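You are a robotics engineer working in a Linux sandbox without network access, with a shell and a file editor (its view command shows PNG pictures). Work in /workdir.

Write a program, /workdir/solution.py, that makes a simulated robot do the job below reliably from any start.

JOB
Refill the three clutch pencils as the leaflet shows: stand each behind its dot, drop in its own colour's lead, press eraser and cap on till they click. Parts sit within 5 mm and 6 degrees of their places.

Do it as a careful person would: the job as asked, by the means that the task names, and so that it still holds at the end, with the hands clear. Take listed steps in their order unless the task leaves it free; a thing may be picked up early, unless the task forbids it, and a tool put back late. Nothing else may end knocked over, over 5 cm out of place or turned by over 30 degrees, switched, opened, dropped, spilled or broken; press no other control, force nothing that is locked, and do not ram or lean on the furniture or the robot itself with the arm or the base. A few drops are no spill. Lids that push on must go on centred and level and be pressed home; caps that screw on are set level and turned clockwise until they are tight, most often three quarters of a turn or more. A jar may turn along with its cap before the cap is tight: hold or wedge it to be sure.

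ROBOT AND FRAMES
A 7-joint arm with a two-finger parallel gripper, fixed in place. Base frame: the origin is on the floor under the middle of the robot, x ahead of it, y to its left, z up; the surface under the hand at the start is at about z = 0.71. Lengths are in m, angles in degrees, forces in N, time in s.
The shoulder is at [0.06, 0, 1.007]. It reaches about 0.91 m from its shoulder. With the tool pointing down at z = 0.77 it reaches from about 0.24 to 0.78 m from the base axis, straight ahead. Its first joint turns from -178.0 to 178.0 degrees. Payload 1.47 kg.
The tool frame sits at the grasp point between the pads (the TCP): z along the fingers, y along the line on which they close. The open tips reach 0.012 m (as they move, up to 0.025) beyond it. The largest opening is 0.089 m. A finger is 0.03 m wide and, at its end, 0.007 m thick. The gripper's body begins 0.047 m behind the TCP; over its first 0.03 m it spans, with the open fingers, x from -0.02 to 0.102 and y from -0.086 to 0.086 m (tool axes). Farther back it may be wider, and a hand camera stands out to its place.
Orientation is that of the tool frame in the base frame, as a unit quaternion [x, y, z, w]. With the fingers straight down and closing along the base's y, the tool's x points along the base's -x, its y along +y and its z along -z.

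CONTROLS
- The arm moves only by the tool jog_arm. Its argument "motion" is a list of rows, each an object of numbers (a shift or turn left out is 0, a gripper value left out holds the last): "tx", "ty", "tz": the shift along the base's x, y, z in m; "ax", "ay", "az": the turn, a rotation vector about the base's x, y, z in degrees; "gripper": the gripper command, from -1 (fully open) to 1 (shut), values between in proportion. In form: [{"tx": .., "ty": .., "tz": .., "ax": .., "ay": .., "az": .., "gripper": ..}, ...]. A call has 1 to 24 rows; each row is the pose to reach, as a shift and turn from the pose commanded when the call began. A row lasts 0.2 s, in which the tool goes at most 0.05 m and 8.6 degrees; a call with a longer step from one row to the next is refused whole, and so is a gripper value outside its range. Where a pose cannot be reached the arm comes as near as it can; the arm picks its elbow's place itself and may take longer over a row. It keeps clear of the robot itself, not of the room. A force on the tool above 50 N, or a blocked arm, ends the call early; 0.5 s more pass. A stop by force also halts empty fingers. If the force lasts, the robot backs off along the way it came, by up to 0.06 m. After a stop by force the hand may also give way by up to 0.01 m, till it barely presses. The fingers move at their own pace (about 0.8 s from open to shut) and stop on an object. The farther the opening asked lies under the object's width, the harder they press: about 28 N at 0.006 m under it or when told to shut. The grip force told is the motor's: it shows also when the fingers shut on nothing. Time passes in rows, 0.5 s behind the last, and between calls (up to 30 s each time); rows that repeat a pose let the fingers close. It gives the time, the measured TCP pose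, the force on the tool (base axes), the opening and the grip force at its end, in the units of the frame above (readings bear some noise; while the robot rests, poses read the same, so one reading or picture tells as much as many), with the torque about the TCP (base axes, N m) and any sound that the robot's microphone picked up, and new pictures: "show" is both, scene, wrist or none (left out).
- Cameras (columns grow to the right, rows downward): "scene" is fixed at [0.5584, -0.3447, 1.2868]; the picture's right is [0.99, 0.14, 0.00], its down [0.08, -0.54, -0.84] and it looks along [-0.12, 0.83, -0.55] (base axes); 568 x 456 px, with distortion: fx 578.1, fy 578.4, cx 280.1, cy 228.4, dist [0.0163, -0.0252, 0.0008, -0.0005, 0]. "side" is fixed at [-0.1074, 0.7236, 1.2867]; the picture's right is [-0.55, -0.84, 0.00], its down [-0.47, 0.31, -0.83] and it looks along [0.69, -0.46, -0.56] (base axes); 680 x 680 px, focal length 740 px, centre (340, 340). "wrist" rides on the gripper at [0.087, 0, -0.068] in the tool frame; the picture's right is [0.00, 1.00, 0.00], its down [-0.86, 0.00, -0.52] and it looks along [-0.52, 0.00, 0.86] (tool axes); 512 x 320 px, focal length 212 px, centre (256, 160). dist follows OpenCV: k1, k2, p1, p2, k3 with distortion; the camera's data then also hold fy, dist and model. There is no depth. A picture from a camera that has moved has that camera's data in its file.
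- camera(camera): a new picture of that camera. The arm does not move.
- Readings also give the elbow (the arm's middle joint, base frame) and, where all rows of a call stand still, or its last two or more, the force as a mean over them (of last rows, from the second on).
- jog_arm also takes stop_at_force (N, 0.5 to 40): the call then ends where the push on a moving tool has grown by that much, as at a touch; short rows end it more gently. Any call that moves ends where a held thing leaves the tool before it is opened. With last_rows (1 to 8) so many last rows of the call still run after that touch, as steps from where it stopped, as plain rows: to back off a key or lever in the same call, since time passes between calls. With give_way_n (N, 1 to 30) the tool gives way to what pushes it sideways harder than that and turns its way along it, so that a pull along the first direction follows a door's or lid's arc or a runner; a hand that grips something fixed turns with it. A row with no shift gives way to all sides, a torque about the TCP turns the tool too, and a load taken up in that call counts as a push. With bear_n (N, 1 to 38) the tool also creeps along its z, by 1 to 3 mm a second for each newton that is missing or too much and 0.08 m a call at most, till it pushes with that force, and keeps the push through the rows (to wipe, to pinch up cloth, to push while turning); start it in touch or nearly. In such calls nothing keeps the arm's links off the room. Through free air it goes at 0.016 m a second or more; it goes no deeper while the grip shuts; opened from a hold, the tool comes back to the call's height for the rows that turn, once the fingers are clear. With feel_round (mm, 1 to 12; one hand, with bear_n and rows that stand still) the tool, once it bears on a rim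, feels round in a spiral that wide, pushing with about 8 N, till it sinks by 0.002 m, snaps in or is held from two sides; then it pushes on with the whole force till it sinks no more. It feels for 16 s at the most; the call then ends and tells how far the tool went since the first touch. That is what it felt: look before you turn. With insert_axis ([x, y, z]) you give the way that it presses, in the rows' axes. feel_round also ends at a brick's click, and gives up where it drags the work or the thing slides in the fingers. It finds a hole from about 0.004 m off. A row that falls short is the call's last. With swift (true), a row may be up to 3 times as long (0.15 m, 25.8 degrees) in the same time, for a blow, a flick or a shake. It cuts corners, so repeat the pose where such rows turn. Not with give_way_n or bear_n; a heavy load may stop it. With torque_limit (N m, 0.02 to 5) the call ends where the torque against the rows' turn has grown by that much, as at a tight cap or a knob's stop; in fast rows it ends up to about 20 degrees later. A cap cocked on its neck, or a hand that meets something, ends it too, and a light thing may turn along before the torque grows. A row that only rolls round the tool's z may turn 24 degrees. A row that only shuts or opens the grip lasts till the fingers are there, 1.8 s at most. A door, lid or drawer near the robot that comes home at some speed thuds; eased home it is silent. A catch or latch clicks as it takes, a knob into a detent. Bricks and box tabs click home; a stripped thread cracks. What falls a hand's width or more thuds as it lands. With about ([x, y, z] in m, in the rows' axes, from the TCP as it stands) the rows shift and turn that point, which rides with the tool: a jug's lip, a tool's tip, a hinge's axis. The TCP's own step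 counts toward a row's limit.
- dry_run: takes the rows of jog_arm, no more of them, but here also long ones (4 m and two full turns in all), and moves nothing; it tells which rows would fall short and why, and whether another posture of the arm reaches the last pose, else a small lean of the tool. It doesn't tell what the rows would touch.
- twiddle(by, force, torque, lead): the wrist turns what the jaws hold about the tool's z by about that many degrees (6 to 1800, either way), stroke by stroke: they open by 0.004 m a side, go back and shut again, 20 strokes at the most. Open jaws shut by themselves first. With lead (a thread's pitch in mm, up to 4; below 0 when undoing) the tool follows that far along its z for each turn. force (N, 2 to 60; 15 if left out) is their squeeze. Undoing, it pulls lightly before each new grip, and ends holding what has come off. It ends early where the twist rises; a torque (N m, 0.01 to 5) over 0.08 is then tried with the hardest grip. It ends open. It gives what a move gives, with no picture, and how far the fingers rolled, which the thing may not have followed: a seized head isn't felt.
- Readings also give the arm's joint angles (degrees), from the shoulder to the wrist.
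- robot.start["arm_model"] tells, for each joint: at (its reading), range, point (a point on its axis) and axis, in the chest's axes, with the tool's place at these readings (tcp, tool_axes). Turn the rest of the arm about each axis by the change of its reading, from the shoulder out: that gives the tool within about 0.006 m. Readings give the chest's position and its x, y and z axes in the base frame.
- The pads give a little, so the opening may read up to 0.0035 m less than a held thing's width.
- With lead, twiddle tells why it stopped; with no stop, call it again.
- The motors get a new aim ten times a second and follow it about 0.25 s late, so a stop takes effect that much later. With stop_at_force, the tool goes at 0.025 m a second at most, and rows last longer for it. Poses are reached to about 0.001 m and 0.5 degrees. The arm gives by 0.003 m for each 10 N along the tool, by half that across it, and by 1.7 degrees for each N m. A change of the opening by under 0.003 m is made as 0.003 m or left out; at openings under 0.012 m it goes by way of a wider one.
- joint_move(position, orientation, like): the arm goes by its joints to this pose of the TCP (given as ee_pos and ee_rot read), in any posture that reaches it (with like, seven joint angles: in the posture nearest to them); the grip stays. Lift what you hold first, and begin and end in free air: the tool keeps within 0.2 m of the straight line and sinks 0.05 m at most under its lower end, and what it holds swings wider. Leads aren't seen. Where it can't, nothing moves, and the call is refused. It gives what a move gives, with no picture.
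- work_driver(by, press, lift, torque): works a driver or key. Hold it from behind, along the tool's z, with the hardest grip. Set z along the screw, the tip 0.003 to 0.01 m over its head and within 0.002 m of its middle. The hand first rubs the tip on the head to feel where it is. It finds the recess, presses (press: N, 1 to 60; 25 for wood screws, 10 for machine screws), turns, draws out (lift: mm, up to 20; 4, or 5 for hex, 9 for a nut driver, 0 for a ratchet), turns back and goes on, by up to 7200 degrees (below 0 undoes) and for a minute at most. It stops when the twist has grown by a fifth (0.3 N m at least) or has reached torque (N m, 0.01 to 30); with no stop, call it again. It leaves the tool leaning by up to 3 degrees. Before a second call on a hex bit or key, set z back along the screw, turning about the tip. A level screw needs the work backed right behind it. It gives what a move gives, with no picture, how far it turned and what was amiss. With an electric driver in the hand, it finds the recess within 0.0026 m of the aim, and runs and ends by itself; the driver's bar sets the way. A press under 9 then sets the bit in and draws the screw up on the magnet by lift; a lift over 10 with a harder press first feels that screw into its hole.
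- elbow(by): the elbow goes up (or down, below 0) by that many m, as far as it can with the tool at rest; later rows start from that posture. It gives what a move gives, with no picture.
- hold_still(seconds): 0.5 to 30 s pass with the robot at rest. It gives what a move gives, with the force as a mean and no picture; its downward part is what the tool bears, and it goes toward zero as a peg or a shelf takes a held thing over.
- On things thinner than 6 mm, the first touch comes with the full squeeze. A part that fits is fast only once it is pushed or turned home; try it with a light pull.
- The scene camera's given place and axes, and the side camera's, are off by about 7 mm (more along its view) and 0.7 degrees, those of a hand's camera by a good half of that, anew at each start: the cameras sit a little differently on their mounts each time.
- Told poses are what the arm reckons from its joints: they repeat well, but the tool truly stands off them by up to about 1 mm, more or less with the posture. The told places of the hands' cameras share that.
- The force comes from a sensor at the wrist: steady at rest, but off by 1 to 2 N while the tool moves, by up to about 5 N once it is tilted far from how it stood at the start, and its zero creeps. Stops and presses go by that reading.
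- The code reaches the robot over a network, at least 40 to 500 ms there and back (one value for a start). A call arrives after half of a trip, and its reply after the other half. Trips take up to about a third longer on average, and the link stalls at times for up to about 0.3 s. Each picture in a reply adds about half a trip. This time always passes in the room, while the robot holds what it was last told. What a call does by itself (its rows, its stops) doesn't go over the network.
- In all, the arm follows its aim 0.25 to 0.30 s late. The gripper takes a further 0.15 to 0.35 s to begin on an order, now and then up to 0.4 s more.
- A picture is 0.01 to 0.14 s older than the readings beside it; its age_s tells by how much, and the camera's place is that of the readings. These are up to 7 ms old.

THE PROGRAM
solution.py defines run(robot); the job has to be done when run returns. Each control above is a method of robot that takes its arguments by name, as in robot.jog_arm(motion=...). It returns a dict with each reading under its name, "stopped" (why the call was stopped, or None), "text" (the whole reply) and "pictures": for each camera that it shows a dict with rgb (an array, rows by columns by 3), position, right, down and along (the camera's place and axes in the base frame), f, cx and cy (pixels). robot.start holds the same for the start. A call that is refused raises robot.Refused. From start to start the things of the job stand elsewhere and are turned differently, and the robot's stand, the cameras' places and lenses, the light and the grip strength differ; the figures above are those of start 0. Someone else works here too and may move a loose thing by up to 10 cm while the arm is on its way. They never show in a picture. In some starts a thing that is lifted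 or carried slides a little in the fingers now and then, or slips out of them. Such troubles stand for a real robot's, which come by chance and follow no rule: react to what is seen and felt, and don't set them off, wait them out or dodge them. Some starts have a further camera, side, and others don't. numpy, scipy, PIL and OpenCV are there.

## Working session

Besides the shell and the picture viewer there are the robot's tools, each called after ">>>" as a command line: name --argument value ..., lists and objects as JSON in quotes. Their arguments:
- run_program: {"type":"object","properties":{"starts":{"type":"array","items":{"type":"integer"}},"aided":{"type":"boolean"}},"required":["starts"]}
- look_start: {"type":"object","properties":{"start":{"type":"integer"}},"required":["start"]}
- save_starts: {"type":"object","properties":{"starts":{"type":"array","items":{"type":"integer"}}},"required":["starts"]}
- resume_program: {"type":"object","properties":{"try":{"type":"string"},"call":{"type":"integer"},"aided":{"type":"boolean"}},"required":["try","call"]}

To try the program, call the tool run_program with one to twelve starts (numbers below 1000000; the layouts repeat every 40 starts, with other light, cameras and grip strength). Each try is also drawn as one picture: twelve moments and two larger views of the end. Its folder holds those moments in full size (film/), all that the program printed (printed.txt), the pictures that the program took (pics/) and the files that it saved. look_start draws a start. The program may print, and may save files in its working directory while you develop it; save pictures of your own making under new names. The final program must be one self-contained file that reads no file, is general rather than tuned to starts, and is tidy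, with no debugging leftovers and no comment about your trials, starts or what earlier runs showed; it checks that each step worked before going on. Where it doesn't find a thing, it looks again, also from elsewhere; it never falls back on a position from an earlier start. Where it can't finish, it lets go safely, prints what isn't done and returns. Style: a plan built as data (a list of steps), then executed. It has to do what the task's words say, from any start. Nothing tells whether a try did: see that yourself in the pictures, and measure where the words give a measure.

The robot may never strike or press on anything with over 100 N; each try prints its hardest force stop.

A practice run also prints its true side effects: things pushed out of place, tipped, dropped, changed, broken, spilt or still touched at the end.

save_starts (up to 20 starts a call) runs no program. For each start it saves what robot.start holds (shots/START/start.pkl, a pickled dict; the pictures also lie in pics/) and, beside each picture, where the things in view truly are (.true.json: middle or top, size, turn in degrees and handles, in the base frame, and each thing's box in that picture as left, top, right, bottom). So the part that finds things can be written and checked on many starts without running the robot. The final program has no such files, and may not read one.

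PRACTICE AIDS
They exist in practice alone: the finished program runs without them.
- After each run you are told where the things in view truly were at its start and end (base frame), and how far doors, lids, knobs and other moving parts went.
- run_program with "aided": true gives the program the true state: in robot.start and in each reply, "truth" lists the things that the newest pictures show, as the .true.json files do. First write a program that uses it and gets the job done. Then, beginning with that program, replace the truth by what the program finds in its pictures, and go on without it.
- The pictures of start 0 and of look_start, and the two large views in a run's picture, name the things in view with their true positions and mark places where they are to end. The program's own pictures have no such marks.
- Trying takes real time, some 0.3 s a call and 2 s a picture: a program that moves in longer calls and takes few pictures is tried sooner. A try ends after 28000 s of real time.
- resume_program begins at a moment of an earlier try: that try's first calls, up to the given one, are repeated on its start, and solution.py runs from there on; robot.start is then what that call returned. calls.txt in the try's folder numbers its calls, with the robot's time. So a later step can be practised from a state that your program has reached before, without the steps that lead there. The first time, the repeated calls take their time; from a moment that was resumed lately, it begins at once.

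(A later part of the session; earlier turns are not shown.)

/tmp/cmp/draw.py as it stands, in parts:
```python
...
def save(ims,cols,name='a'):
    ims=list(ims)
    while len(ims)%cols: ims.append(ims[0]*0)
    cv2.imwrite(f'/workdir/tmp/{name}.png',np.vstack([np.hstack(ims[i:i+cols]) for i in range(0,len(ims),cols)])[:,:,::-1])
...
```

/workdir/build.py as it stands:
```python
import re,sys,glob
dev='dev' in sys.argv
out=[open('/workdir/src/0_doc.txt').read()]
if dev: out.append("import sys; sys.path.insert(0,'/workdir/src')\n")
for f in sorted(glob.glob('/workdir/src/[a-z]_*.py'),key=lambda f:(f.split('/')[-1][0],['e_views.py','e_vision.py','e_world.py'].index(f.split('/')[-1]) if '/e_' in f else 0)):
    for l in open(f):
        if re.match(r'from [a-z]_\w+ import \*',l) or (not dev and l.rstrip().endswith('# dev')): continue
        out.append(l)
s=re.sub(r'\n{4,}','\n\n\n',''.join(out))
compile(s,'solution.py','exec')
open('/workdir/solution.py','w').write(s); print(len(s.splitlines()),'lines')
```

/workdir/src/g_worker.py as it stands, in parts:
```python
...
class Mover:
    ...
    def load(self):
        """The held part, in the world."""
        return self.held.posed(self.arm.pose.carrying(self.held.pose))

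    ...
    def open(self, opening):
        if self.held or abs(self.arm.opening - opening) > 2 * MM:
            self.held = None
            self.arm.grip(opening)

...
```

```bash
cd /workdir && cp tmp/final_v038.py solution.py && grep -v "      \. \|view " runs/041_start204/log.txt | cut -c1-200 | head -70
```

```text
 970.5 STEP press an eraser into the right pencil cpu 0
 982.5   in place? the green pencil 0.66 [-3.2 -1.  -0.6]
 982.5   search eraser None 0
 999.9   loose eraser None 0.40 [557. 202. 728.] z-1 0.30 [932. 431. 713.] z0
1024.6   doubtful 0.31 [555.9 200.1 727.5]
1024.6   examine the eraser 0.52 [555.9 200.1 727.5] yaw -131 z -1.00 rw 0.00
1024.6   grasp the eraser ('spare', 'lean 175', 23, array([ 21.,  14.,   0., 109.,  -0.,  57., 126.]))
1039.2   last look 0.35 [-0.9  0.5 -0. ] 0.00
1044.3       ! 27 {'stopped in row 6': "the force on the tool changed by as much as was asked; the commanded pose now lies on the row's line, as far along as the tool got"} STOP F [-0.6 -0.1  0.5] p [
1044.3   touch True 1.05 [0.3 0.6 0.6]
1045.5   gripped the eraser 8.30 [0.3 0.6 0.7]
1045.5   park at [622.6   6.5 735.8]
1045.5   low way 81 81 44.04
1071.6       ! 35 {'stopped in row 11': "the force on the tool changed by as much as was asked; the commanded pose now lies on the row's line, as far along as the tool got"} STOP F [-0.7  1.1  1. ] p 
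1103.9   examine the eraser 0.63 [617.9  10.4 712.3] yaw 131 z -0.03 rw 0.00
1103.9   grasp the eraser ('fitting', 'lean -55', 22, array([ 11.,  10.,  -1., 122., -52.,  40.,  98.]))
1119.5   last look 0.78 [ 0.6 -3.2 -0. ] -1.38
1125.8       ! 58 {'stopped in row 7': "the force on the tool changed by as much as was asked; the commanded pose now lies on the row's line, as far along as the tool got"} STOP F [-0.5 -0.1 -0.2] p [
1125.8   touch True 0.59 [-0.2  1.2  0.5]
1127.2   gripped the eraser 8.00 [0.2 0.3 0.6]
1127.2   low way 15 15 64.04
1132.8   setting [ 46.  39.   1.  73.   1. 122.   2.] side 45
1132.8   hover 0 20.00
1146.2   in hand 0.26 tip [ 0.1  0.1 -1. ] lean 0.11
1146.2   base 0.59 moved [ 2.8 -3.3 -0.4] off hole [-0.4 -4.4 81. ]
1152.1       ! 71 {'heard': 'snap'}  F [0. 1. 2.] p [344.4 303.3 856.8] op 8.0
1152.1   tap 0 0 depth 4.73 off [0.1 0.5]
1152.1   released at depth 4.73
```

```bash
cd /workdir && python3 build.py && python3 tmp/unused.py; awk 'length>120' solution.py | wc -l; grep -n "# dev\|pickle\|open(\|workdir" solution.py | grep -v "self.open\|def open"; cp solution.py tmp/final_v042.py; rm -rf tmp/src_v042; cp -r src tmp/src_v042; diff solution.py tmp/final_v038.py
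```

```text
2020 lines
longest 120 0
['        return 0.6 * np.log(cv2.GaussianBlur(self.rgb, (0, 0), 0.6) + 15)', '    return math.log(0.2 / (dark[absorbed] * rimmed ** 2))', '                options += [(off + 3 * (x[i] ** 2 + (y[i] + 0.1) ** 2) + 6 * math.log(far),']
0
443,446d442
< def grown(mask, by):
<     return cv2.dilate(mask.astype(np.uint8), np.ones((2 * by + 1, 2 * by + 1))) > 0
< 
< 
691c687,688
<         around = grown(shown, round(9 * MM * view.camera.focal / length(view.pose.pos - thing.middle))) & ~body
---
>         size = 2 * round(9 * MM * view.camera.focal / length(view.pose.pos - thing.middle)) + 1
>         around = (cv2.dilate(shown.astype(np.uint8), np.ones((size, size))) > 0) & ~body
700,715c697
< def contrast(part, views, others):
<     """The share of an eraser that stands out from plain ground all round it; in shade it has no colour of its own."""
<     odd, count, foot = 0, 1, part.pose.to_world(part.corners)[:, 2].min()
<     for view in views if part.kind == "eraser" else ():
<         heights = view.pose.pos[2] + view.depth(others) * np.minimum(view.camera.rays @ view.pose.rot[2], -1e-6)
<         body = np.isfinite(view.render(view.patches(part.pieces, part.pose)))
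<         ground = ~grown(heights > foot + 3 * MM, 2)
<         around = grown(body, 7) & ~grown(body, 2) & ground
<         if around.any():
<             off = np.abs(view.tones - np.median(view.tones[around], 0)).max(-1)
<             odd += np.sum(off[body & ground] > 0.02 + 1.1 * np.percentile(off[around], 85))
<             count += (body.sum() + np.sum(body & ground)) / 2
<     return float(odd / count)
< 
< 
< def match(part, views, others, slack, reaches=(8, 5, 3, 2), pivot=None, cover=likeness):
---
> def match(part, views, others, slack, reaches=(8, 5, 3, 2), pivot=None):
718c700,705
<     return near, 0.3 * share + 0.7 * cover(near, views, others)
---
>     return near, 0.3 * share + 0.7 * likeness(near, views, others)
> 
> 
> def shows_bare(part, views, others, least):
>     """Whether an eraser shows by that share of its outline; where only its metal is lit it has no colour of its own."""
>     return part.kind == "eraser" and fit(Thing(part.kind, "any", part.pose), views, others, SEATED, (3, 2))[1] > least
761c748
<             depth[grown(covered, 2)] = 0
---
>             depth[cv2.dilate(covered.astype(np.uint8), np.ones((5, 5))) > 0] = 0
982c969
<         upright = [(level, [Pose(UP * level, np.eye(3))]) for level in (table, rack, rest)]
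---
>         upright = [(level, [Pose(UP * level, np.eye(3))]) for level in (table, rack)]
984,985c971
<             return ways[:3] + upright + [(level, [Pose(UP * (level + LENGTH[kind]), turn((0, 1, 0), 180))])
<                                          for level in (table, rack, rest)]
---
>             return ways[:3] + upright[:1] + [(table, [Pose(UP * (table + LENGTH[kind]), turn((0, 1, 0), 180))])]
993,1002c979,980
<         """Whether it is an eraser that stands free, and not in a hole; pictures hardly tell on which end."""
<         return part.kind == "eraser" and not part.lying and part.middle[2] > self.ground(part.middle) + 5 * MM
< 
<     def sunk(self, part, others):
<         """Whether the part would be inside something solid that it can't be seated in."""
<         limits = {"stand": 1.5 * MM, "leaflet": 1.5 * MM, "pencil": 1.5 * MM}
<         if part.kind == "eraser" and part.lying or self.balances(part):
<             limits.update(rack=3 * MM, cap=3 * MM)
<         corners = part.pose.to_world(part.corners)
<         return any(other.distance(corners) < -limits[other.kind] for other in others if other.kind in limits)
---
>         """Whether it is an eraser that stands on the bare table; pictures hardly tell on which end."""
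>         return part.kind == "eraser" and not part.lying and not self.support(part.middle)
1028c1006
<     def judge(self, guesses, views, others, likely_axis=(0, 0, 0), cover=likeness):
---
>     def judge(self, guesses, views, others, likely_axis=(0, 0, 0)):
1033,1034c1011,1013
<                 way, merit = match(way, views, others, LOOSE, cover=cover)
<                 merit *= not self.sunk(way, others)
---
>                 way, merit = match(way, views, others, LOOSE)
>                 merit *= all(other.distance(way.pose.to_world(way.corners)) > -1.5 * MM
>                              for other in others if other.kind in ("stand", "leaflet", "pencil"))
1061,1066c1040,1042
<         guesses = [thing] + [guess for place in places for guess in place]
<         merit, near = self.judge(guesses, views, others, likely_axis)
<         if 0.2 < merit <= 0.45:
<             guesses = [guess for guess in guesses if length(guess.middle - thing.middle) < 8 * MM]
<             merit, near = self.judge(guesses, views, others, likely_axis, contrast)
<         if merit > 0.45:
---
>         merit, near = self.judge([thing] + [guess for place in places for guess in place], views, others, likely_axis)
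>         there = merit > 0.45 or merit > 0.25 and shows_bare(near, views, others, 0.4)
>         if there:
1068c1044
<         return merit > 0.45
---
>         return there
1645c1621
<         if length(near.middle - part.middle) > 5 * MM or max(merit, contrast(near, views, others)) < 0.3:
---
>         if length(near.middle - part.middle) > 5 * MM or not (merit > 0.3 or shows_bare(near, views, others, 0.3)):
```

>>> run_program --starts '[185,186,187,188,189,190,191,192,194,195,196,197]'

```text
start 185: the program ran to its end; ended at 1399 s after 633 calls; force stops 0; side effects: none; picture: runs/042_start185/film.png
truly, at the start (base frame, m): pencil stand middle [0.339, 0.395, 0.738], turned -71.0 degrees; clutch pencil middle [0.129, 0.589, 0.738], turned 121.0 degrees; colour lead middle [0.589, 0.286, 0.769], turned -46.0 degrees; clutch pencil middle [0.17, 0.614, 0.738], turned 121.0 degrees; colour lead middle [0.527, 0.351, 0.769], turned -46.0 degrees; clutch pencil middle [0.088, 0.564, 0.738], turned 121.0 degrees; colour lead middle [0.558, 0.319, 0.769], turned -46.0 degrees; eraser plug middle [0.491, 0.317, 0.723], turned -46.0 degrees; push cap middle [0.516, 0.217, 0.735], turned -46.0 degrees; eraser plug middle [0.607, 0.235, 0.714], turned -53.0 degrees; push cap middle [0.507, 0.254, 0.728], turned 61.0 degrees; eraser plug middle [0.452, 0.188, 0.714], turned -108.0 degrees; push cap middle [0.454, 0.282, 0.735], turned -46.0 degrees
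truly, at the end (base frame, m): pencil stand middle [0.339, 0.395, 0.738], turned -71.0 degrees; clutch pencil middle [0.329, 0.445, 0.785], turned 120.0 degrees; colour lead middle [0.329, 0.444, 0.781], turned -106.0 degrees; clutch pencil middle [0.344, 0.398, 0.785], turned 120.0 degrees; colour lead middle [0.344, 0.397, 0.781], turned -44.0 degrees; clutch pencil middle [0.362, 0.35, 0.785], turned 15.0 degrees; colour lead middle [0.361, 0.349, 0.781], turned -43.0 degrees; eraser plug middle [0.345, 0.397, 0.85], turned -166.0 degrees; push cap middle [0.329, 0.445, 0.848], turned -122.0 degrees; eraser plug middle [0.361, 0.35, 0.85], turned -166.0 degrees; push cap middle [0.345, 0.397, 0.848], turned 0.0 degrees; eraser plug middle [0.329, 0.445, 0.85], turned -12.0 degrees; push cap middle [0.361, 0.35, 0.848], turned 178.0 degrees; refill rack middle [0.521, 0.284, 0.735], turned -46.0 degrees; pencil leaflet middle [0.511, 0.624, 0.843], turned -41.0 degrees; pencil rest middle [0.127, 0.591, 0.723], turned -59.0 degrees
truly, parts that move: top grey drawer slides from 0 (shut) to 400 (open) mm: 0 at the start, 0 to 0 on the way, 0 at the end; remote volume down button slides from 0 (shut) to 2 (open) mm: -0 at the start, -0 to -0 on the way, -0 at the end; remote volume up button slides from 0 (shut) to 2 (open) mm: -0 at the start, -0 to -0 on the way, -0 at the end
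press an eraser into the right pencil: the eraser slipped out of the fingers
press the cap onto the right pencil: the green cap slipped out of the fingers
All three pencils are refilled.

start 186: the program ran to its end; ended at 1108 s after 530 calls; force stops 0; side effects: none; picture: runs/042_start186/film.png
truly, at the start (base frame, m): pencil stand middle [0.413, 0.403, 0.738], turned -65.0 degrees; clutch pencil middle [0.205, 0.576, 0.738], turned 119.0 degrees; colour lead middle [0.654, 0.265, 0.769], turned -45.0 degrees; clutch pencil middle [0.247, 0.599, 0.738], turned 119.0 degrees; colour lead middle [0.59, 0.329, 0.769], turned -45.0 degrees; clutch pencil middle [0.163, 0.553, 0.738], turned 119.0 degrees; colour lead middle [0.622, 0.297, 0.769], turned -45.0 degrees; eraser plug middle [0.682, 0.338, 0.714], turned -70.0 degrees; push cap middle [0.583, 0.195, 0.735], turned -45.0 degrees; eraser plug middle [0.514, 0.447, 0.714], turned 7.0 degrees; push cap middle [0.551, 0.226, 0.735], turned -45.0 degrees; eraser plug middle [0.654, 0.185, 0.714], turned -175.0 degrees; push cap middle [0.52, 0.258, 0.735], turned -45.0 degrees; refill rack middle [0.587, 0.262, 0.735], turned -45.0 degrees
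truly, at the end (base frame, m): pencil stand middle [0.413, 0.404, 0.738], turned -65.0 degrees; clutch pencil middle [0.396, 0.452, 0.785], turned 134.0 degrees; colour lead middle [0.397, 0.451, 0.781], turned -117.0 degrees; clutch pencil middle [0.419, 0.405, 0.785], turned -46.0 degrees; colour lead middle [0.418, 0.406, 0.781], turned -46.0 degrees; clutch pencil middle [0.439, 0.36, 0.785], turned -74.0 degrees; colour lead middle [0.439, 0.361, 0.781], turned -44.0 degrees; eraser plug middle [0.439, 0.361, 0.85], turned 179.0 degrees; push cap middle [0.397, 0.451, 0.848], turned -90.0 degrees; eraser plug middle [0.397, 0.451, 0.85], turned 110.0 degrees; push cap middle [0.418, 0.406, 0.848], turned -103.0 degrees; eraser plug middle [0.418, 0.406, 0.85], turned 11.0 degrees; push cap middle [0.439, 0.361, 0.848], turned -104.0 degrees; pencil leaflet middle [0.545, 0.638, 0.843], turned -43.0 degrees; refill rack middle [0.586, 0.262, 0.735], turned -45.0 degrees; pencil rest middle [0.203, 0.579, 0.723], turned -61.0 degrees
truly, parts that move: top grey drawer slides from 0 (shut) to 400 (open) mm: 0 at the start, 0 to 0 on the way, 0 at the end; remote volume down button slides from 0 (shut) to 2 (open) mm: -0 at the start, -0 to -0 on the way, -0 at the end; remote volume up button slides from 0 (shut) to 2 (open) mm: -0 at the start, -0 to -0 on the way, -0 at the end
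All three pencils are refilled.

start 187: the program ran to its end; ended at 1015 s after 470 calls; force stops 0; side effects: none; picture: runs/042_start187/film.png
truly, at the start (base frame, m): pencil stand middle [0.532, 0.316, 0.738], turned -54.0 degrees; clutch pencil middle [0.311, 0.48, 0.738], turned 138.0 degrees; colour lead middle [0.796, 0.148, 0.769], turned -44.0 degrees; clutch pencil middle [0.343, 0.516, 0.738], turned 138.0 degrees; colour lead middle [0.731, 0.211, 0.769], turned -44.0 degrees; clutch pencil middle [0.279, 0.445, 0.738], turned 138.0 degrees; colour lead middle [0.764, 0.18, 0.769], turned -44.0 degrees; eraser plug middle [0.632, 0.216, 0.714], turned -180.0 degrees; push cap middle [0.726, 0.077, 0.735], turned -44.0 degrees; eraser plug middle [0.594, 0.174, 0.714], turned -132.0 degrees; push cap middle [0.694, 0.108, 0.735], turned -44.0 degrees; eraser plug middle [0.761, 0.112, 0.723], turned -44.0 degrees; push cap middle [0.662, 0.139, 0.735], turned -44.0 degrees; pencil rest middle [0.309, 0.482, 0.723], turned -42.0 degrees; pencil leaflet middle [0.663, 0.518, 0.843], turned -46.0 degrees; eraser middle [0.368, 0.622, 0.716], turned -30.0 degrees
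truly, at the end (base frame, m): pencil stand middle [0.532, 0.316, 0.738], turned -54.0 degrees; clutch pencil middle [0.507, 0.36, 0.785], turned 122.0 degrees; colour lead middle [0.508, 0.359, 0.781], turned -26.0 degrees; clutch pencil middle [0.537, 0.32, 0.785], turned 103.0 degrees; colour lead middle [0.537, 0.319, 0.781], turned -50.0 degrees; clutch pencil middle [0.567, 0.278, 0.785], turned -46.0 degrees; colour lead middle [0.567, 0.279, 0.781], turned -46.0 degrees; eraser plug middle [0.537, 0.319, 0.85], turned 114.0 degrees; push cap middle [0.508, 0.359, 0.848], turned -45.0 degrees; eraser plug middle [0.508, 0.359, 0.85], turned 123.0 degrees; push cap middle [0.537, 0.319, 0.848], turned -44.0 degrees; eraser plug middle [0.567, 0.278, 0.85], turned -59.0 degrees; push cap middle [0.567, 0.278, 0.848], turned -44.0 degrees; pencil leaflet middle [0.663, 0.518, 0.843], turned -46.0 degrees; refill rack middle [0.729, 0.143, 0.735], turned -44.0 degrees; pencil rest middle [0.309, 0.482, 0.723], turned -42.0 degrees
truly, parts that move: remote volume down button slides from 0 (shut) to 2 (open) mm: -0 at the start, -0 to -0 on the way, -0 at the end; top grey drawer slides from 0 (shut) to 400 (open) mm: 0 at the start, 0 to 0 on the way, 0 at the end
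All three pencils are refilled.

start 188: the program ran to its end; ended at 1154 s after 503 calls; force stops 0; side effects: none; picture: runs/042_start188/film.png
truly, at the start (base frame, m): pencil stand middle [0.325, 0.38, 0.738], turned -29.0 degrees; clutch pencil middle [0.145, 0.506, 0.738], turned 157.0 degrees; colour lead middle [0.579, 0.233, 0.769], turned -42.0 degrees; clutch pencil middle [0.164, 0.55, 0.738], turned 157.0 degrees; colour lead middle [0.512, 0.293, 0.769], turned -42.0 degrees; clutch pencil middle [0.127, 0.462, 0.738], turned 157.0 degrees; colour lead middle [0.545, 0.263, 0.769], turned -42.0 degrees; eraser plug middle [0.308, 0.279, 0.714], turned -104.0 degrees; push cap middle [0.512, 0.159, 0.735], turned -42.0 degrees; eraser plug middle [0.495, 0.13, 0.714], turned 132.0 degrees; push cap middle [0.479, 0.189, 0.735], turned -42.0 degrees; eraser plug middle [0.546, 0.196, 0.723], turned -42.0 degrees; push cap middle [0.445, 0.219, 0.735], turned -42.0 degrees; pencil rest middle [0.143, 0.507, 0.723], turned -23.0 degrees; eraser middle [0.155, 0.693, 0.716], turned -30.0 degrees
truly, at the end (base frame, m): pencil stand middle [0.325, 0.38, 0.738], turned -29.0 degrees; clutch pencil middle [0.284, 0.41, 0.785], turned 105.0 degrees; colour lead middle [0.284, 0.408, 0.781], turned -101.0 degrees; clutch pencil middle [0.329, 0.385, 0.785], turned 16.0 degrees; colour lead middle [0.327, 0.384, 0.781], turned -60.0 degrees; clutch pencil middle [0.373, 0.361, 0.785], turned 7.0 degrees; colour lead middle [0.372, 0.36, 0.781], turned -52.0 degrees; eraser plug middle [0.372, 0.361, 0.85], turned -7.0 degrees; push cap middle [0.284, 0.409, 0.848], turned -133.0 degrees; eraser plug middle [0.328, 0.384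, 0.85], turned 93.0 degrees; push cap middle [0.328, 0.384, 0.848], turned -162.0 degrees; eraser plug middle [0.284, 0.409, 0.85], turned -130.0 degrees; push cap middle [0.372, 0.361, 0.848], turned -177.0 degrees; pencil leaflet middle [0.507, 0.562, 0.843], turned -39.0 degrees; refill rack middle [0.512, 0.226, 0.735], turned -42.0 degrees; pencil rest middle [0.143, 0.507, 0.723], turned -23.0 degrees
truly, parts that move: top grey drawer slides from 0 (shut) to 400 (open) mm: 0 at the start, 0 to 0 on the way, 0 at the end
All three pencils are refilled.

start 189: the program ran to its end; ended at 1480 s after 726 calls; force stops 0; side effects: none; picture: runs/042_start189/film.png
truly, at the start (base frame, m): pencil stand middle [0.561, 0.341, 0.738], turned -61.0 degrees; clutch pencil middle [0.353, 0.45, 0.738], turned 136.0 degrees; colour lead middle [0.76, 0.159, 0.769], turned -45.0 degrees; clutch pencil middle [0.386, 0.485, 0.738], turned 136.0 degrees; colour lead middle [0.696, 0.223, 0.769], turned -45.0 degrees; clutch pencil middle [0.32, 0.416, 0.738], turned 136.0 degrees; colour lead middle [0.728, 0.191, 0.769], turned -45.0 degrees; eraser plug middle [0.634, 0.099, 0.714], turned -148.0 degrees; push cap middle [0.689, 0.089, 0.735], turned -45.0 degrees; eraser plug middle [0.578, 0.159, 0.714], turned -153.0 degrees; push cap middle [0.658, 0.12, 0.735], turned -45.0 degrees; eraser plug middle [0.75, 0.217, 0.714], turned 176.0 degrees; push cap middle [0.639, 0.147, 0.728], turned 37.0 degrees
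truly, at the end (base frame, m): pencil stand middle [0.561, 0.341, 0.738], turned -61.0 degrees; clutch pencil middle [0.543, 0.389, 0.785], turned 119.0 degrees; colour lead middle [0.544, 0.388, 0.781], turned -106.0 degrees; clutch pencil middle [0.566, 0.344, 0.785], turned 120.0 degrees; colour lead middle [0.567, 0.344, 0.781], turned -44.0 degrees; clutch pencil middle [0.591, 0.299, 0.785], turned -60.0 degrees; colour lead middle [0.591, 0.3, 0.781], turned -45.0 degrees; eraser plug middle [0.567, 0.344, 0.85], turned 107.0 degrees; push cap middle [0.544, 0.388, 0.848], turned -45.0 degrees; eraser plug middle [0.544, 0.388, 0.85], turned 132.0 degrees; push cap middle [0.567, 0.344, 0.848], turned 165.0 degrees; eraser plug middle [0.59, 0.3, 0.85], turned -163.0 degrees; push cap middle [0.59, 0.3, 0.849], turned -106.0 degrees; pencil leaflet middle [0.731, 0.497, 0.843], turned -47.0 degrees; refill rack middle [0.691, 0.154, 0.735], turned -45.0 degrees; pencil rest middle [0.351, 0.452, 0.723], turned -44.0 degrees
truly, parts that move: top grey drawer slides from 0 (shut) to 400 (open) mm: 0 at the start, 0 to 0 on the way, 0 at the end; remote volume down button slides from 0 (shut) to 2 (open) mm: -0 at the start, -0 to -0 on the way, -0 at the end
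press the cap onto the middle pencil: the blue cap slipped out of the fingers
All three pencils are refilled.

start 190: the program ran to its end; ended at 1118 s after 499 calls; force stops 0; side effects: none; picture: runs/042_start190/film.png
truly, at the start (base frame, m): pencil stand middle [0.378, 0.375, 0.738], turned -47.0 degrees; clutch pencil middle [0.192, 0.502, 0.738], turned 146.0 degrees; colour lead middle [0.647, 0.243, 0.769], turned -49.0 degrees; clutch pencil middle [0.219, 0.542, 0.738], turned 146.0 degrees; colour lead middle [0.587, 0.31, 0.769], turned -49.0 degrees; clutch pencil middle [0.165, 0.462, 0.738], turned 146.0 degrees; colour lead middle [0.617, 0.276, 0.769], turned -49.0 degrees; eraser plug middle [0.548, 0.339, 0.714], turned -30.0 degrees; push cap middle [0.571, 0.177, 0.735], turned -49.0 degrees; eraser plug middle [0.486, 0.408, 0.714], turned -65.0 degrees; push cap middle [0.542, 0.211, 0.735], turned -49.0 degrees; eraser plug middle [0.497, 0.291, 0.714], turned 125.0 degrees; push cap middle [0.512, 0.245, 0.735], turned -49.0 degrees; pencil leaflet middle [0.583, 0.557, 0.843], turned -47.0 degrees; refill rack middle [0.579, 0.244, 0.735], turned -49.0 degrees; pencil rest middle [0.19, 0.503, 0.723], turned -34.0 degrees
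truly, at the end (base frame, m): pencil stand middle [0.378, 0.375, 0.738], turned -47.0 degrees; clutch pencil middle [0.349, 0.416, 0.785], turned 104.0 degrees; colour lead middle [0.349, 0.415, 0.781], turned -170.0 degrees; clutch pencil middle [0.383, 0.379, 0.785], turned -1.0 degrees; colour lead middle [0.382, 0.379, 0.781], turned -41.0 degrees; clutch pencil middle [0.419, 0.342, 0.785], turned 0.0 degrees; colour lead middle [0.417, 0.342, 0.781], turned -41.0 degrees; eraser plug middle [0.349, 0.415, 0.85], turned 12.0 degrees; push cap middle [0.349, 0.415, 0.848], turned -108.0 degrees; eraser plug middle [0.418, 0.342, 0.85], turned -76.0 degrees; push cap middle [0.382, 0.379, 0.848], turned -108.0 degrees; eraser plug middle [0.382, 0.379, 0.85], turned -9.0 degrees; push cap middle [0.418, 0.342, 0.848], turned -131.0 degrees; pencil leaflet middle [0.583, 0.557, 0.843], turned -47.0 degrees; refill rack middle [0.579, 0.243, 0.735], turned -49.0 degrees; pencil rest middle [0.19, 0.503, 0.723], turned -34.0 degrees
truly, parts that move: top grey drawer slides from 0 (shut) to 400 (open) mm: 0 at the start, 0 to 0 on the way, 0 at the end
All three pencils are refilled.

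start 191: the program ran to its end; ended at 1819 s after 809 calls; force stops 0; side effects: none; picture: runs/042_start191/film.png
truly, at the start (base frame, m): pencil stand middle [0.507, 0.46, 0.738], turned -28.0 degrees; clutch pencil middle [0.303, 0.579, 0.738], turned 137.0 degrees; colour lead middle [0.689, 0.301, 0.769], turned -45.0 degrees; clutch pencil middle [0.335, 0.614, 0.738], turned 137.0 degrees; colour lead middle [0.626, 0.364, 0.769], turned -45.0 degrees; clutch pencil middle [0.27, 0.543, 0.738], turned 137.0 degrees; colour lead middle [0.657, 0.333, 0.769], turned -45.0 degrees; eraser plug middle [0.59, 0.329, 0.723], turned -45.0 degrees; push cap middle [0.619, 0.23, 0.735], turned -45.0 degrees; eraser plug middle [0.547, 0.243, 0.714], turned -92.0 degrees; push cap middle [0.587, 0.275, 0.728], turned 59.0 degrees; eraser plug middle [0.633, 0.189, 0.714], turned -165.0 degrees; push cap middle [0.555, 0.294, 0.735], turned -45.0 degrees; refill rack middle [0.622, 0.297, 0.735], turned -45.0 degrees
truly, at the end (base frame, m): pencil stand middle [0.507, 0.46, 0.738], turned -28.0 degrees; clutch pencil middle [0.465, 0.489, 0.785], turned 136.0 degrees; colour lead middle [0.466, 0.489, 0.781], turned -110.0 degrees; clutch pencil middle [0.51, 0.466, 0.785], turned 150.0 degrees; colour lead middle [0.511, 0.465, 0.781], turned -46.0 degrees; clutch pencil middle [0.554, 0.441, 0.785], turned -75.0 degrees; colour lead middle [0.554, 0.442, 0.782], turned -45.0 degrees; eraser plug middle [0.511, 0.465, 0.85], turned -74.0 degrees; push cap middle [0.465, 0.488, 0.848], turned -45.0 degrees; eraser plug middle [0.554, 0.442, 0.85], turned 115.0 degrees; push cap middle [0.511, 0.465, 0.848], turned 150.0 degrees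; eraser plug middle [0.465, 0.488, 0.85], turned -110.0 degrees; push cap middle [0.554, 0.442, 0.849], turned -90.0 degrees; pencil leaflet middle [0.657, 0.619, 0.843], turned -43.0 degrees; refill rack middle [0.622, 0.297, 0.735], turned -45.0 degrees; pencil rest middle [0.301, 0.58, 0.723], turned -43.0 degrees
truly, parts that move: top grey drawer slides from 0 (shut) to 400 (open) mm: 0 at the start, 0 to 0 on the way, 0 at the end; remote volume down button slides from 0 (shut) to 2 (open) mm: -0 at the start, -0 to -0 on the way, -0 at the end
press an eraser into the middle pencil: the eraser isn't where it was
press an eraser into the left pencil: the eraser slipped out of the fingers
press the cap onto the right pencil: the green cap slipped out of the fingers
All three pencils are refilled.

start 192: the program ran to its end; ended at 1317 s after 618 calls; force stops 0; side effects: none; picture: runs/042_start192/film.png
truly, at the start (base frame, m): pencil stand middle [0.458, 0.387, 0.738], turned 25.0 degrees; clutch pencil middle [0.295, 0.463, 0.738], turned 139.0 degrees; colour lead middle [0.689, 0.23, 0.769], turned -45.0 degrees; clutch pencil middle [0.327, 0.499, 0.738], turned 139.0 degrees; colour lead middle [0.626, 0.294, 0.769], turned -45.0 degrees; clutch pencil middle [0.264, 0.426, 0.738], turned 139.0 degrees; colour lead middle [0.658, 0.262, 0.769], turned -45.0 degrees; eraser plug middle [0.625, 0.108, 0.714], turned -142.0 degrees; push cap middle [0.619, 0.159, 0.735], turned -45.0 degrees; eraser plug middle [0.633, 0.359, 0.714], turned 109.0 degrees; push cap middle [0.587, 0.191, 0.735], turned -45.0 degrees; eraser plug middle [0.654, 0.195, 0.723], turned -45.0 degrees; push cap middle [0.555, 0.223, 0.735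], turned -45.0 degrees; pencil rest middle [0.293, 0.465, 0.723], turned -41.0 degrees; eraser middle [0.297, 0.693, 0.716], turned -30.0 degrees
truly, at the end (base frame, m): pencil stand middle [0.458, 0.387, 0.738], turned 25.0 degrees; clutch pencil middle [0.41, 0.371, 0.785], turned 120.0 degrees; colour lead middle [0.41, 0.371, 0.781], turned -105.0 degrees; clutch pencil middle [0.457, 0.391, 0.785], turned -34.0 degrees; colour lead middle [0.456, 0.392, 0.782], turned -53.0 degrees; clutch pencil middle [0.5, 0.414, 0.785], turned 120.0 degrees; colour lead middle [0.501, 0.413, 0.782], turned -42.0 degrees; eraser plug middle [0.501, 0.413, 0.85], turned 99.0 degrees; push cap middle [0.411, 0.37, 0.848], turned -90.0 degrees; eraser plug middle [0.411, 0.37, 0.85], turned 101.0 degrees; push cap middle [0.456, 0.392, 0.849], turned -90.0 degrees; eraser plug middle [0.456, 0.392, 0.85], turned -169.0 degrees; push cap middle [0.501, 0.413, 0.849], turned -27.0 degrees; pencil rest middle [0.293, 0.464, 0.723], turned -41.0 degrees; pencil leaflet middle [0.638, 0.567, 0.843], turned -42.0 degrees; refill rack middle [0.622, 0.227, 0.735], turned -45.0 degrees
truly, parts that move: top grey drawer slides from 0 (shut) to 400 (open) mm: 0 at the start, 0 to 0 on the way, 0 at the end
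press an eraser into the middle pencil: the eraser slipped out of the fingers
press the cap onto the right pencil: the green cap slipped out of the fingers
All three pencils are refilled.

start 194: the program ran to its end; ended at 1109 s after 531 calls; force stops 0; side effects: none; picture: runs/042_start194/film.png
truly, at the start (base frame, m): pencil stand middle [0.568, 0.36, 0.738], turned -49.0 degrees; clutch pencil middle [0.347, 0.494, 0.738], turned 149.0 degrees; colour lead middle [0.76, 0.23, 0.769], turned -45.0 degrees; clutch pencil middle [0.371, 0.535, 0.738], turned 149.0 degrees; colour lead middle [0.696, 0.294, 0.769], turned -45.0 degrees; clutch pencil middle [0.322, 0.453, 0.738], turned 149.0 degrees; colour lead middle [0.728, 0.262, 0.769], turned -45.0 degrees; eraser plug middle [0.661, 0.258, 0.723], turned -45.0 degrees; push cap middle [0.676, 0.152, 0.728], turned 170.0 degrees; eraser plug middle [0.693, 0.227, 0.723], turned -45.0 degrees; push cap middle [0.658, 0.191, 0.735], turned -45.0 degrees; eraser plug middle [0.73, 0.146, 0.714], turned -13.0 degrees; push cap middle [0.626, 0.223, 0.735], turned -45.0 degrees; pencil rest middle [0.344, 0.495, 0.723], turned -31.0 degrees
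truly, at the end (base frame, m): pencil stand middle [0.568, 0.36, 0.738], turned -49.0 degrees; clutch pencil middle [0.539, 0.401, 0.785], turned 134.0 degrees; colour lead middle [0.54, 0.401, 0.781], turned -11.0 degrees; clutch pencil middle [0.573, 0.365, 0.785], turned 121.0 degrees; colour lead middle [0.574, 0.364, 0.781], turned -45.0 degrees; clutch pencil middle [0.606, 0.326, 0.785], turned -89.0 degrees; colour lead middle [0.606, 0.327, 0.782], turned -45.0 degrees; eraser plug middle [0.574, 0.364, 0.85], turned -90.0 degrees; push cap middle [0.54, 0.401, 0.848], turned 119.0 degrees; eraser plug middle [0.606, 0.327, 0.85], turned -105.0 degrees; push cap middle [0.574, 0.364, 0.848], turned -45.0 degrees; eraser plug middle [0.54, 0.401, 0.85], turned 125.0 degrees; push cap middle [0.606, 0.327, 0.849], turned -59.0 degrees; pencil leaflet middle [0.665, 0.571, 0.843], turned -39.0 degrees; refill rack middle [0.693, 0.224, 0.735], turned -45.0 degrees; pencil rest middle [0.344, 0.495, 0.723], turned -31.0 degrees
truly, parts that move: top grey drawer slides from 0 (shut) to 400 (open) mm: 0 at the start, 0 to 0 on the way, 0 at the end
All three pencils are refilled.

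start 195: the program ran to its end; ended at 1148 s after 545 calls; force stops 0; side effects: none; picture: runs/042_start195/film.png
truly, at the start (base frame, m): pencil stand middle [0.422, 0.263, 0.738], turned -177.0 degrees; clutch pencil middle [0.205, 0.425, 0.738], turned 137.0 degrees; colour lead middle [0.61, 0.122, 0.769], turned -44.0 degrees; clutch pencil middle [0.238, 0.461, 0.738], turned 137.0 degrees; colour lead middle [0.546, 0.184, 0.769], turned -44.0 degrees; clutch pencil middle [0.173, 0.39, 0.738], turned 137.0 degrees; colour lead middle [0.578, 0.153, 0.769], turned -44.0 degrees; eraser plug middle [0.647, 0.127, 0.714], turned 43.0 degrees; push cap middle [0.532, 0.06, 0.728], turned 13.0 degrees; eraser plug middle [0.651, 0.162, 0.714], turned -135.0 degrees; push cap middle [0.509, 0.081, 0.735], turned -44.0 degrees; eraser plug middle [0.63, 0.054, 0.714], turned -21.0 degrees; push cap middle [0.476, 0.112, 0.735], turned -44.0 degrees; pencil leaflet middle [0.623, 0.413, 0.843], turned -38.0 degrees; refill rack middle [0.543, 0.117, 0.735], turned -44.0 degrees; pencil rest middle [0.203, 0.427, 0.723], turned -43.0 degrees
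truly, at the end (base frame, m): pencil stand middle [0.422, 0.263, 0.738], turned -177.0 degrees; clutch pencil middle [0.472, 0.259, 0.785], turned -75.0 degrees; colour lead middle [0.472, 0.26, 0.781], turned -109.0 degrees; clutch pencil middle [0.423, 0.257, 0.785], turned -1.0 degrees; colour lead middle [0.422, 0.257, 0.781], turned -57.0 degrees; clutch pencil middle [0.372, 0.255, 0.785], turned 90.0 degrees; colour lead middle [0.372, 0.254, 0.781], turned 26.0 degrees; push cap middle [0.472, 0.26, 0.848], turned 105.0 degrees; eraser plug middle [0.422, 0.257, 0.85], turned 132.0 degrees; push cap middle [0.422, 0.257, 0.848], turned -60.0 degrees; eraser plug middle [0.472, 0.26, 0.85], turned 114.0 degrees; push cap middle [0.372, 0.254, 0.848], turned -29.0 degrees; refill rack middle [0.543, 0.117, 0.735], turned -44.0 degrees; pencil leaflet middle [0.623, 0.413, 0.843], turned -38.0 degrees; pencil rest middle [0.203, 0.427, 0.723], turned -43.0 degrees; top grey drawer middle [0.375, 0.361, 0.549], slid to 0.0 (shut 0.0, open 0.4)
truly, parts that move: top grey drawer slides from 0 (shut) to 400 (open) mm: 0 at the start, 0 to 0 on the way, 0 at the end; remote volume down button slides from 0 (shut) to 2 (open) mm: -0 at the start, -0 to -0 on the way, -0 at the end; remote volume up button slides from 0 (shut) to 2 (open) mm: -0 at the start, -0 to -0 on the way, -0 at the end
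All three pencils are refilled.

start 196: the program ran to its end; ended at 1276 s after 575 calls; force stops 0; side effects: none; picture: runs/042_start196/film.png
truly, at the start (base frame, m): pencil stand middle [0.497, 0.405, 0.738], turned -23.0 degrees; clutch pencil middle [0.267, 0.51, 0.738], turned 150.0 degrees; colour lead middle [0.689, 0.23, 0.769], turned -45.0 degrees; clutch pencil middle [0.29, 0.552, 0.738], turned 150.0 degrees; colour lead middle [0.626, 0.294, 0.769], turned -45.0 degrees; clutch pencil middle [0.243, 0.469, 0.738], turned 150.0 degrees; colour lead middle [0.658, 0.262, 0.769], turned -45.0 degrees; eraser plug middle [0.613, 0.351, 0.714], turned 78.0 degrees; push cap middle [0.619, 0.159, 0.735], turned -45.0 degrees; eraser plug middle [0.687, 0.305, 0.714], turned -50.0 degrees; push cap middle [0.588, 0.21, 0.728], turned 101.0 degrees; eraser plug middle [0.635, 0.122, 0.714], turned -35.0 degrees; push cap middle [0.555, 0.223, 0.735], turned -45.0 degrees; pencil rest middle [0.264, 0.512, 0.723], turned -30.0 degrees; eraser middle [0.297, 0.693, 0.716], turned -30.0 degrees
truly, at the end (base frame, m): pencil stand middle [0.497, 0.405, 0.738], turned -23.0 degrees; clutch pencil middle [0.454, 0.43, 0.785], turned 120.0 degrees; colour lead middle [0.454, 0.429, 0.781], turned -124.0 degrees; clutch pencil middle [0.5, 0.411, 0.785], turned 119.0 degrees; colour lead middle [0.501, 0.41, 0.781], turned -46.0 degrees; clutch pencil middle [0.546, 0.39, 0.785], turned -90.0 degrees; colour lead middle [0.546, 0.391, 0.781], turned -47.0 degrees; push cap middle [0.454, 0.429, 0.848], turned -45.0 degrees; push cap middle [0.5, 0.41, 0.848], turned -91.0 degrees; eraser plug middle [0.454, 0.429, 0.85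], turned 131.0 degrees; push cap middle [0.546, 0.391, 0.848], turned -104.0 degrees; pencil leaflet middle [0.606, 0.573, 0.843], turned -41.0 degrees; refill rack middle [0.622, 0.226, 0.735], turned -45.0 degrees; pencil rest middle [0.264, 0.512, 0.723], turned -30.0 degrees; television middle [0.699, 0.752, 1.012], turned -45.0 degrees; top grey drawer middle [0.411, 0.468, 0.549], slid to 0.0 (shut 0.0, open 0.4)
truly, parts that move: top grey drawer slides from 0 (shut) to 400 (open) mm: 0 at the start, 0 to 0 on the way, 0 at the end; remote volume down button slides from 0 (shut) to 2 (open) mm: -0 at the start, -0 to -0 on the way, -0 at the end
All three pencils are refilled.

start 197: the program ran to its end; ended at 1252 s after 513 calls; force stops 0; side effects: none; picture: runs/042_start197/film.png
truly, at the start (base frame, m): pencil stand middle [0.445, 0.288, 0.738], turned -33.0 degrees; clutch pencil middle [0.203, 0.434, 0.738], turned 139.0 degrees; colour lead middle [0.654, 0.124, 0.769], turned -45.0 degrees; clutch pencil middle [0.235, 0.47, 0.738], turned 139.0 degrees; colour lead middle [0.59, 0.188, 0.769], turned -45.0 degrees; clutch pencil middle [0.171, 0.398, 0.738], turned 139.0 degrees; colour lead middle [0.622, 0.156, 0.769], turned -45.0 degrees; eraser plug middle [0.431, 0.124, 0.714], turned -177.0 degrees; push cap middle [0.583, 0.053, 0.735], turned -45.0 degrees; eraser plug middle [0.624, 0.024, 0.714], turned -59.0 degrees; push cap middle [0.535, 0.075, 0.728], turned -135.0 degrees; eraser plug middle [0.672, 0.086, 0.714], turned 17.0 degrees; push cap middle [0.52, 0.117, 0.735], turned -45.0 degrees; pencil rest middle [0.201, 0.436, 0.723], turned -41.0 degrees; eraser middle [0.261, 0.587,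 0.716], turned -30.0 degrees; pencil leaflet middle [0.57, 0.457, 0.843], turned -53.0 degrees
truly, at the end (base frame, m): pencil stand middle [0.445, 0.288, 0.738], turned -33.0 degrees; clutch pencil middle [0.406, 0.32, 0.785], turned 90.0 degrees; colour lead middle [0.406, 0.32, 0.781], turned -95.0 degrees; clutch pencil middle [0.449, 0.293, 0.785], turned 105.0 degrees; colour lead middle [0.449, 0.292, 0.781], turned -165.0 degrees; clutch pencil middle [0.49, 0.265, 0.785], turned -75.0 degrees; colour lead middle [0.49, 0.265, 0.781], turned -34.0 degrees; eraser plug middle [0.449, 0.292, 0.85], turned 147.0 degrees; push cap middle [0.406, 0.319, 0.848], turned -166.0 degrees; eraser plug middle [0.406, 0.319, 0.85], turned 90.0 degrees; push cap middle [0.449, 0.292, 0.848], turned -31.0 degrees; eraser plug middle [0.49, 0.266, 0.85], turned 113.0 degrees; push cap middle [0.49, 0.266, 0.848], turned -135.0 degrees; pencil leaflet middle [0.57, 0.457, 0.843], turned -53.0 degrees; refill rack middle [0.587, 0.119, 0.735], turned -45.0 degrees; pencil rest middle [0.201, 0.436, 0.723], turned -41.0 degrees
truly, parts that move: top grey drawer slides from 0 (shut) to 400 (open) mm: 0 at the start, 0 to 0 on the way, 0 at the end; remote volume down button slides from 0 (shut) to 2 (open) mm: -0 at the start, -0 to -0 on the way, -0 at the end; remote volume up button slides from 0 (shut) to 2 (open) mm: -0 at the start, -0 to -0 on the way, -0 at the end
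All three pencils are refilled.
```

```bash
cd /workdir && ls runs/042_start196 runs/042_start196/film && cat > tmp/v195.py <<'EOF'
import glob,json,numpy as np,cv2
from PIL import Image
TOPS={'195':[(.422,.257),(.472,.260),(.372,.254)],'196':[(.500,.410),(.454,.429),(.546,.391)]}
rows=[]
for s,tops in TOPS.items():
    F=sorted(glob.glob('/workdir/runs/042_start%s/pics/*_wrist.json'%s)); good=[]
    for f in F:
        j=json.load(open(f)); R=np.column_stack([j[k] for k in('right','down','along')])
        L=(np.array([(*t,z) for t in tops for z in (.86,.765)])-j['position'])@R
        px=L[:,:2]/L[:,2:]*j['f']+[j['cx'],j['cy']]
        if L[:,2].min()>.08 and L[:,2].max()<.33 and (px>8).all() and (px<[504,312]).all(): good.append((f,px.mean(0)))
    good=[g for g in good if int(g[0].split('/')[-1][:3])>int(F[-1].split('/')[-1][:3])*.68]
    pick=[good[i] for i in np.linspace(0,len(good)-1,10).astype(int)]; ims=[]
    for f,c in pick:
        im=cv2.getRectSubPix(np.array(Image.open(f[:-4]+'png').convert('RGB')),(180,180),tuple(map(float,c)))
        im=cv2.resize(im,(300,300),interpolation=cv2.INTER_CUBIC); cv2.putText(im,s+':'+f.split('/')[-1][:3],(3,16),0,.55,(255,255,0),1); ims.append(im)
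    rows+=[np.hstack(ims[:5]),np.hstack(ims[5:])]
Image.fromarray(np.vstack(rows)).save('/workdir/tmp/a.png')
EOF
python3 tmp/v195.py
```

```text
runs/042_start196:
calls.txt
film
film.png
pics
printed.txt
solution.py

runs/042_start196/film:
00_0s.png
01_38s.png
02_86s.png
03_148s.png
04_209s.png
05_299s.png
06_419s.png
07_590s.png
08_776s.png
09_959s.png
10_1127s.png
11_1276s.png
```

View /workdir/tmp/a.png

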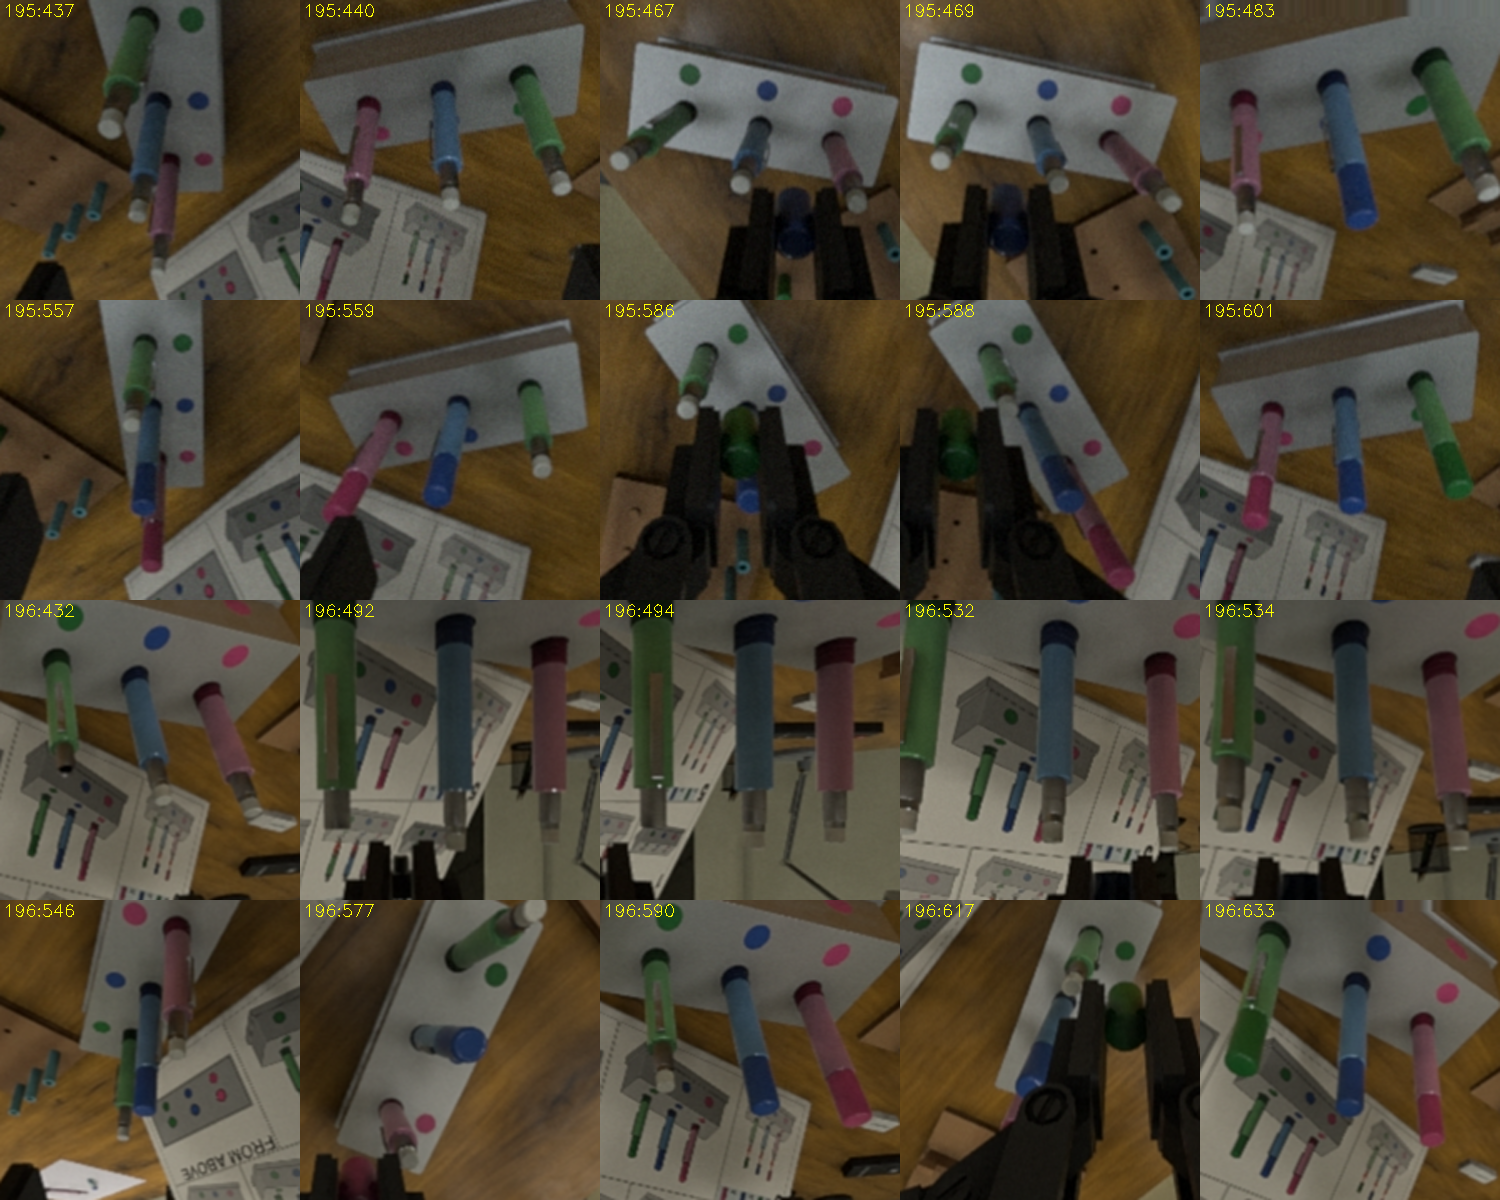

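```bash
cd /workdir && cmp solution.py runs/042_start197/solution.py && echo "tested file" && grep -nE "^(import|from) " solution.py && grep -nE "#" solution.py | grep -v -- "-----" | cut -c1-150; grep -niE "truth|pickle|trial|debug|np\.load|imread" solution.py; tail -42 solution.py
```

```text
tested file
6:import math
7:from dataclasses import dataclass, field
8:from functools import cache, cached_property
9:from itertools import permutations, product, takewhile
11:import cv2
12:import numpy as np
13:from scipy.spatial import ConvexHull
14:from scipy.spatial.transform import Rotation
117:    # Within these joint angles the wrist never has to flip and the camera stays clear of the forearm.
434:# Each paint's hue and its spread in degrees, and the saturations at which it begins to count and counts fully.
1075:# How much of each part may stay free below the fingertips, in mm, the best first.
1077:# Where else along its length it may be held, in mm.
1080:# How far from the middle of the pads it may then sit, in mm; and the hand's leans and its tilts away from the arm.
1083:# The leans of the hand for taking a lying and a standing part, and what each costs.
1087:# Heights over the table for carrying: as low as things allow, or above all of them but the leaflet.
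1725:# Where to try for the opening, in steps of the play: toward the camera, which sees depth worst, and across.
1728:# A held part's ends tell most about its pose; its width, a doubtful sign of its distance, counts in a second round.
1987:# The middle hole comes first, while the hand has room on both sides of it.
@dataclass
class Step:
    text: str
    action: object
    kind: str = None
    hole: int = None


# The middle hole comes first, while the hand has room on both sides of it.
HOLES = {1: "middle", 0: "left", 2: "right"}
STAGES = (("stand the {} pencil behind its dot", Worker.stand_pencil, "pencil"),
          ("drop the lead into the {} pencil", Worker.drop_lead, "lead"),
          ("press an eraser into the {} pencil", Worker.press_on, "eraser"),
          ("press the cap onto the {} pencil", Worker.press_on, "cap"))
PLAN = [Step("find the things", Worker.survey),
        *(Step(text.format(name), action, kind, hole) for text, action, kind in STAGES for hole, name in HOLES.items()),
        Step("look the pencils over", Worker.look_over)]
ATTEMPTS = 6


def attempt(worker, step):
    """Does a step, again if need be; tells whether it worked."""
    worker.planner.shunned = []
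    for _ in range(ATTEMPTS):
        try:
            step.action(worker, *((step.kind, step.hole) if step.kind else ()))
            return True
        except Trouble as trouble:
            print(f"{step.text}: {trouble}")
            worker.tidy_up()
            if isinstance(trouble, Missing):
                break
    return False


def run(robot):
    worker, undone = Worker(robot), []
    for step in PLAN:
        if any(failed.hole in (None, step.hole) for failed in undone) or not attempt(worker, step):
            undone.append(step)
    worker.tidy_up()
    print("Not done: " + "; ".join(step.text for step in undone) if undone else "All three pencils are refilled.")
```

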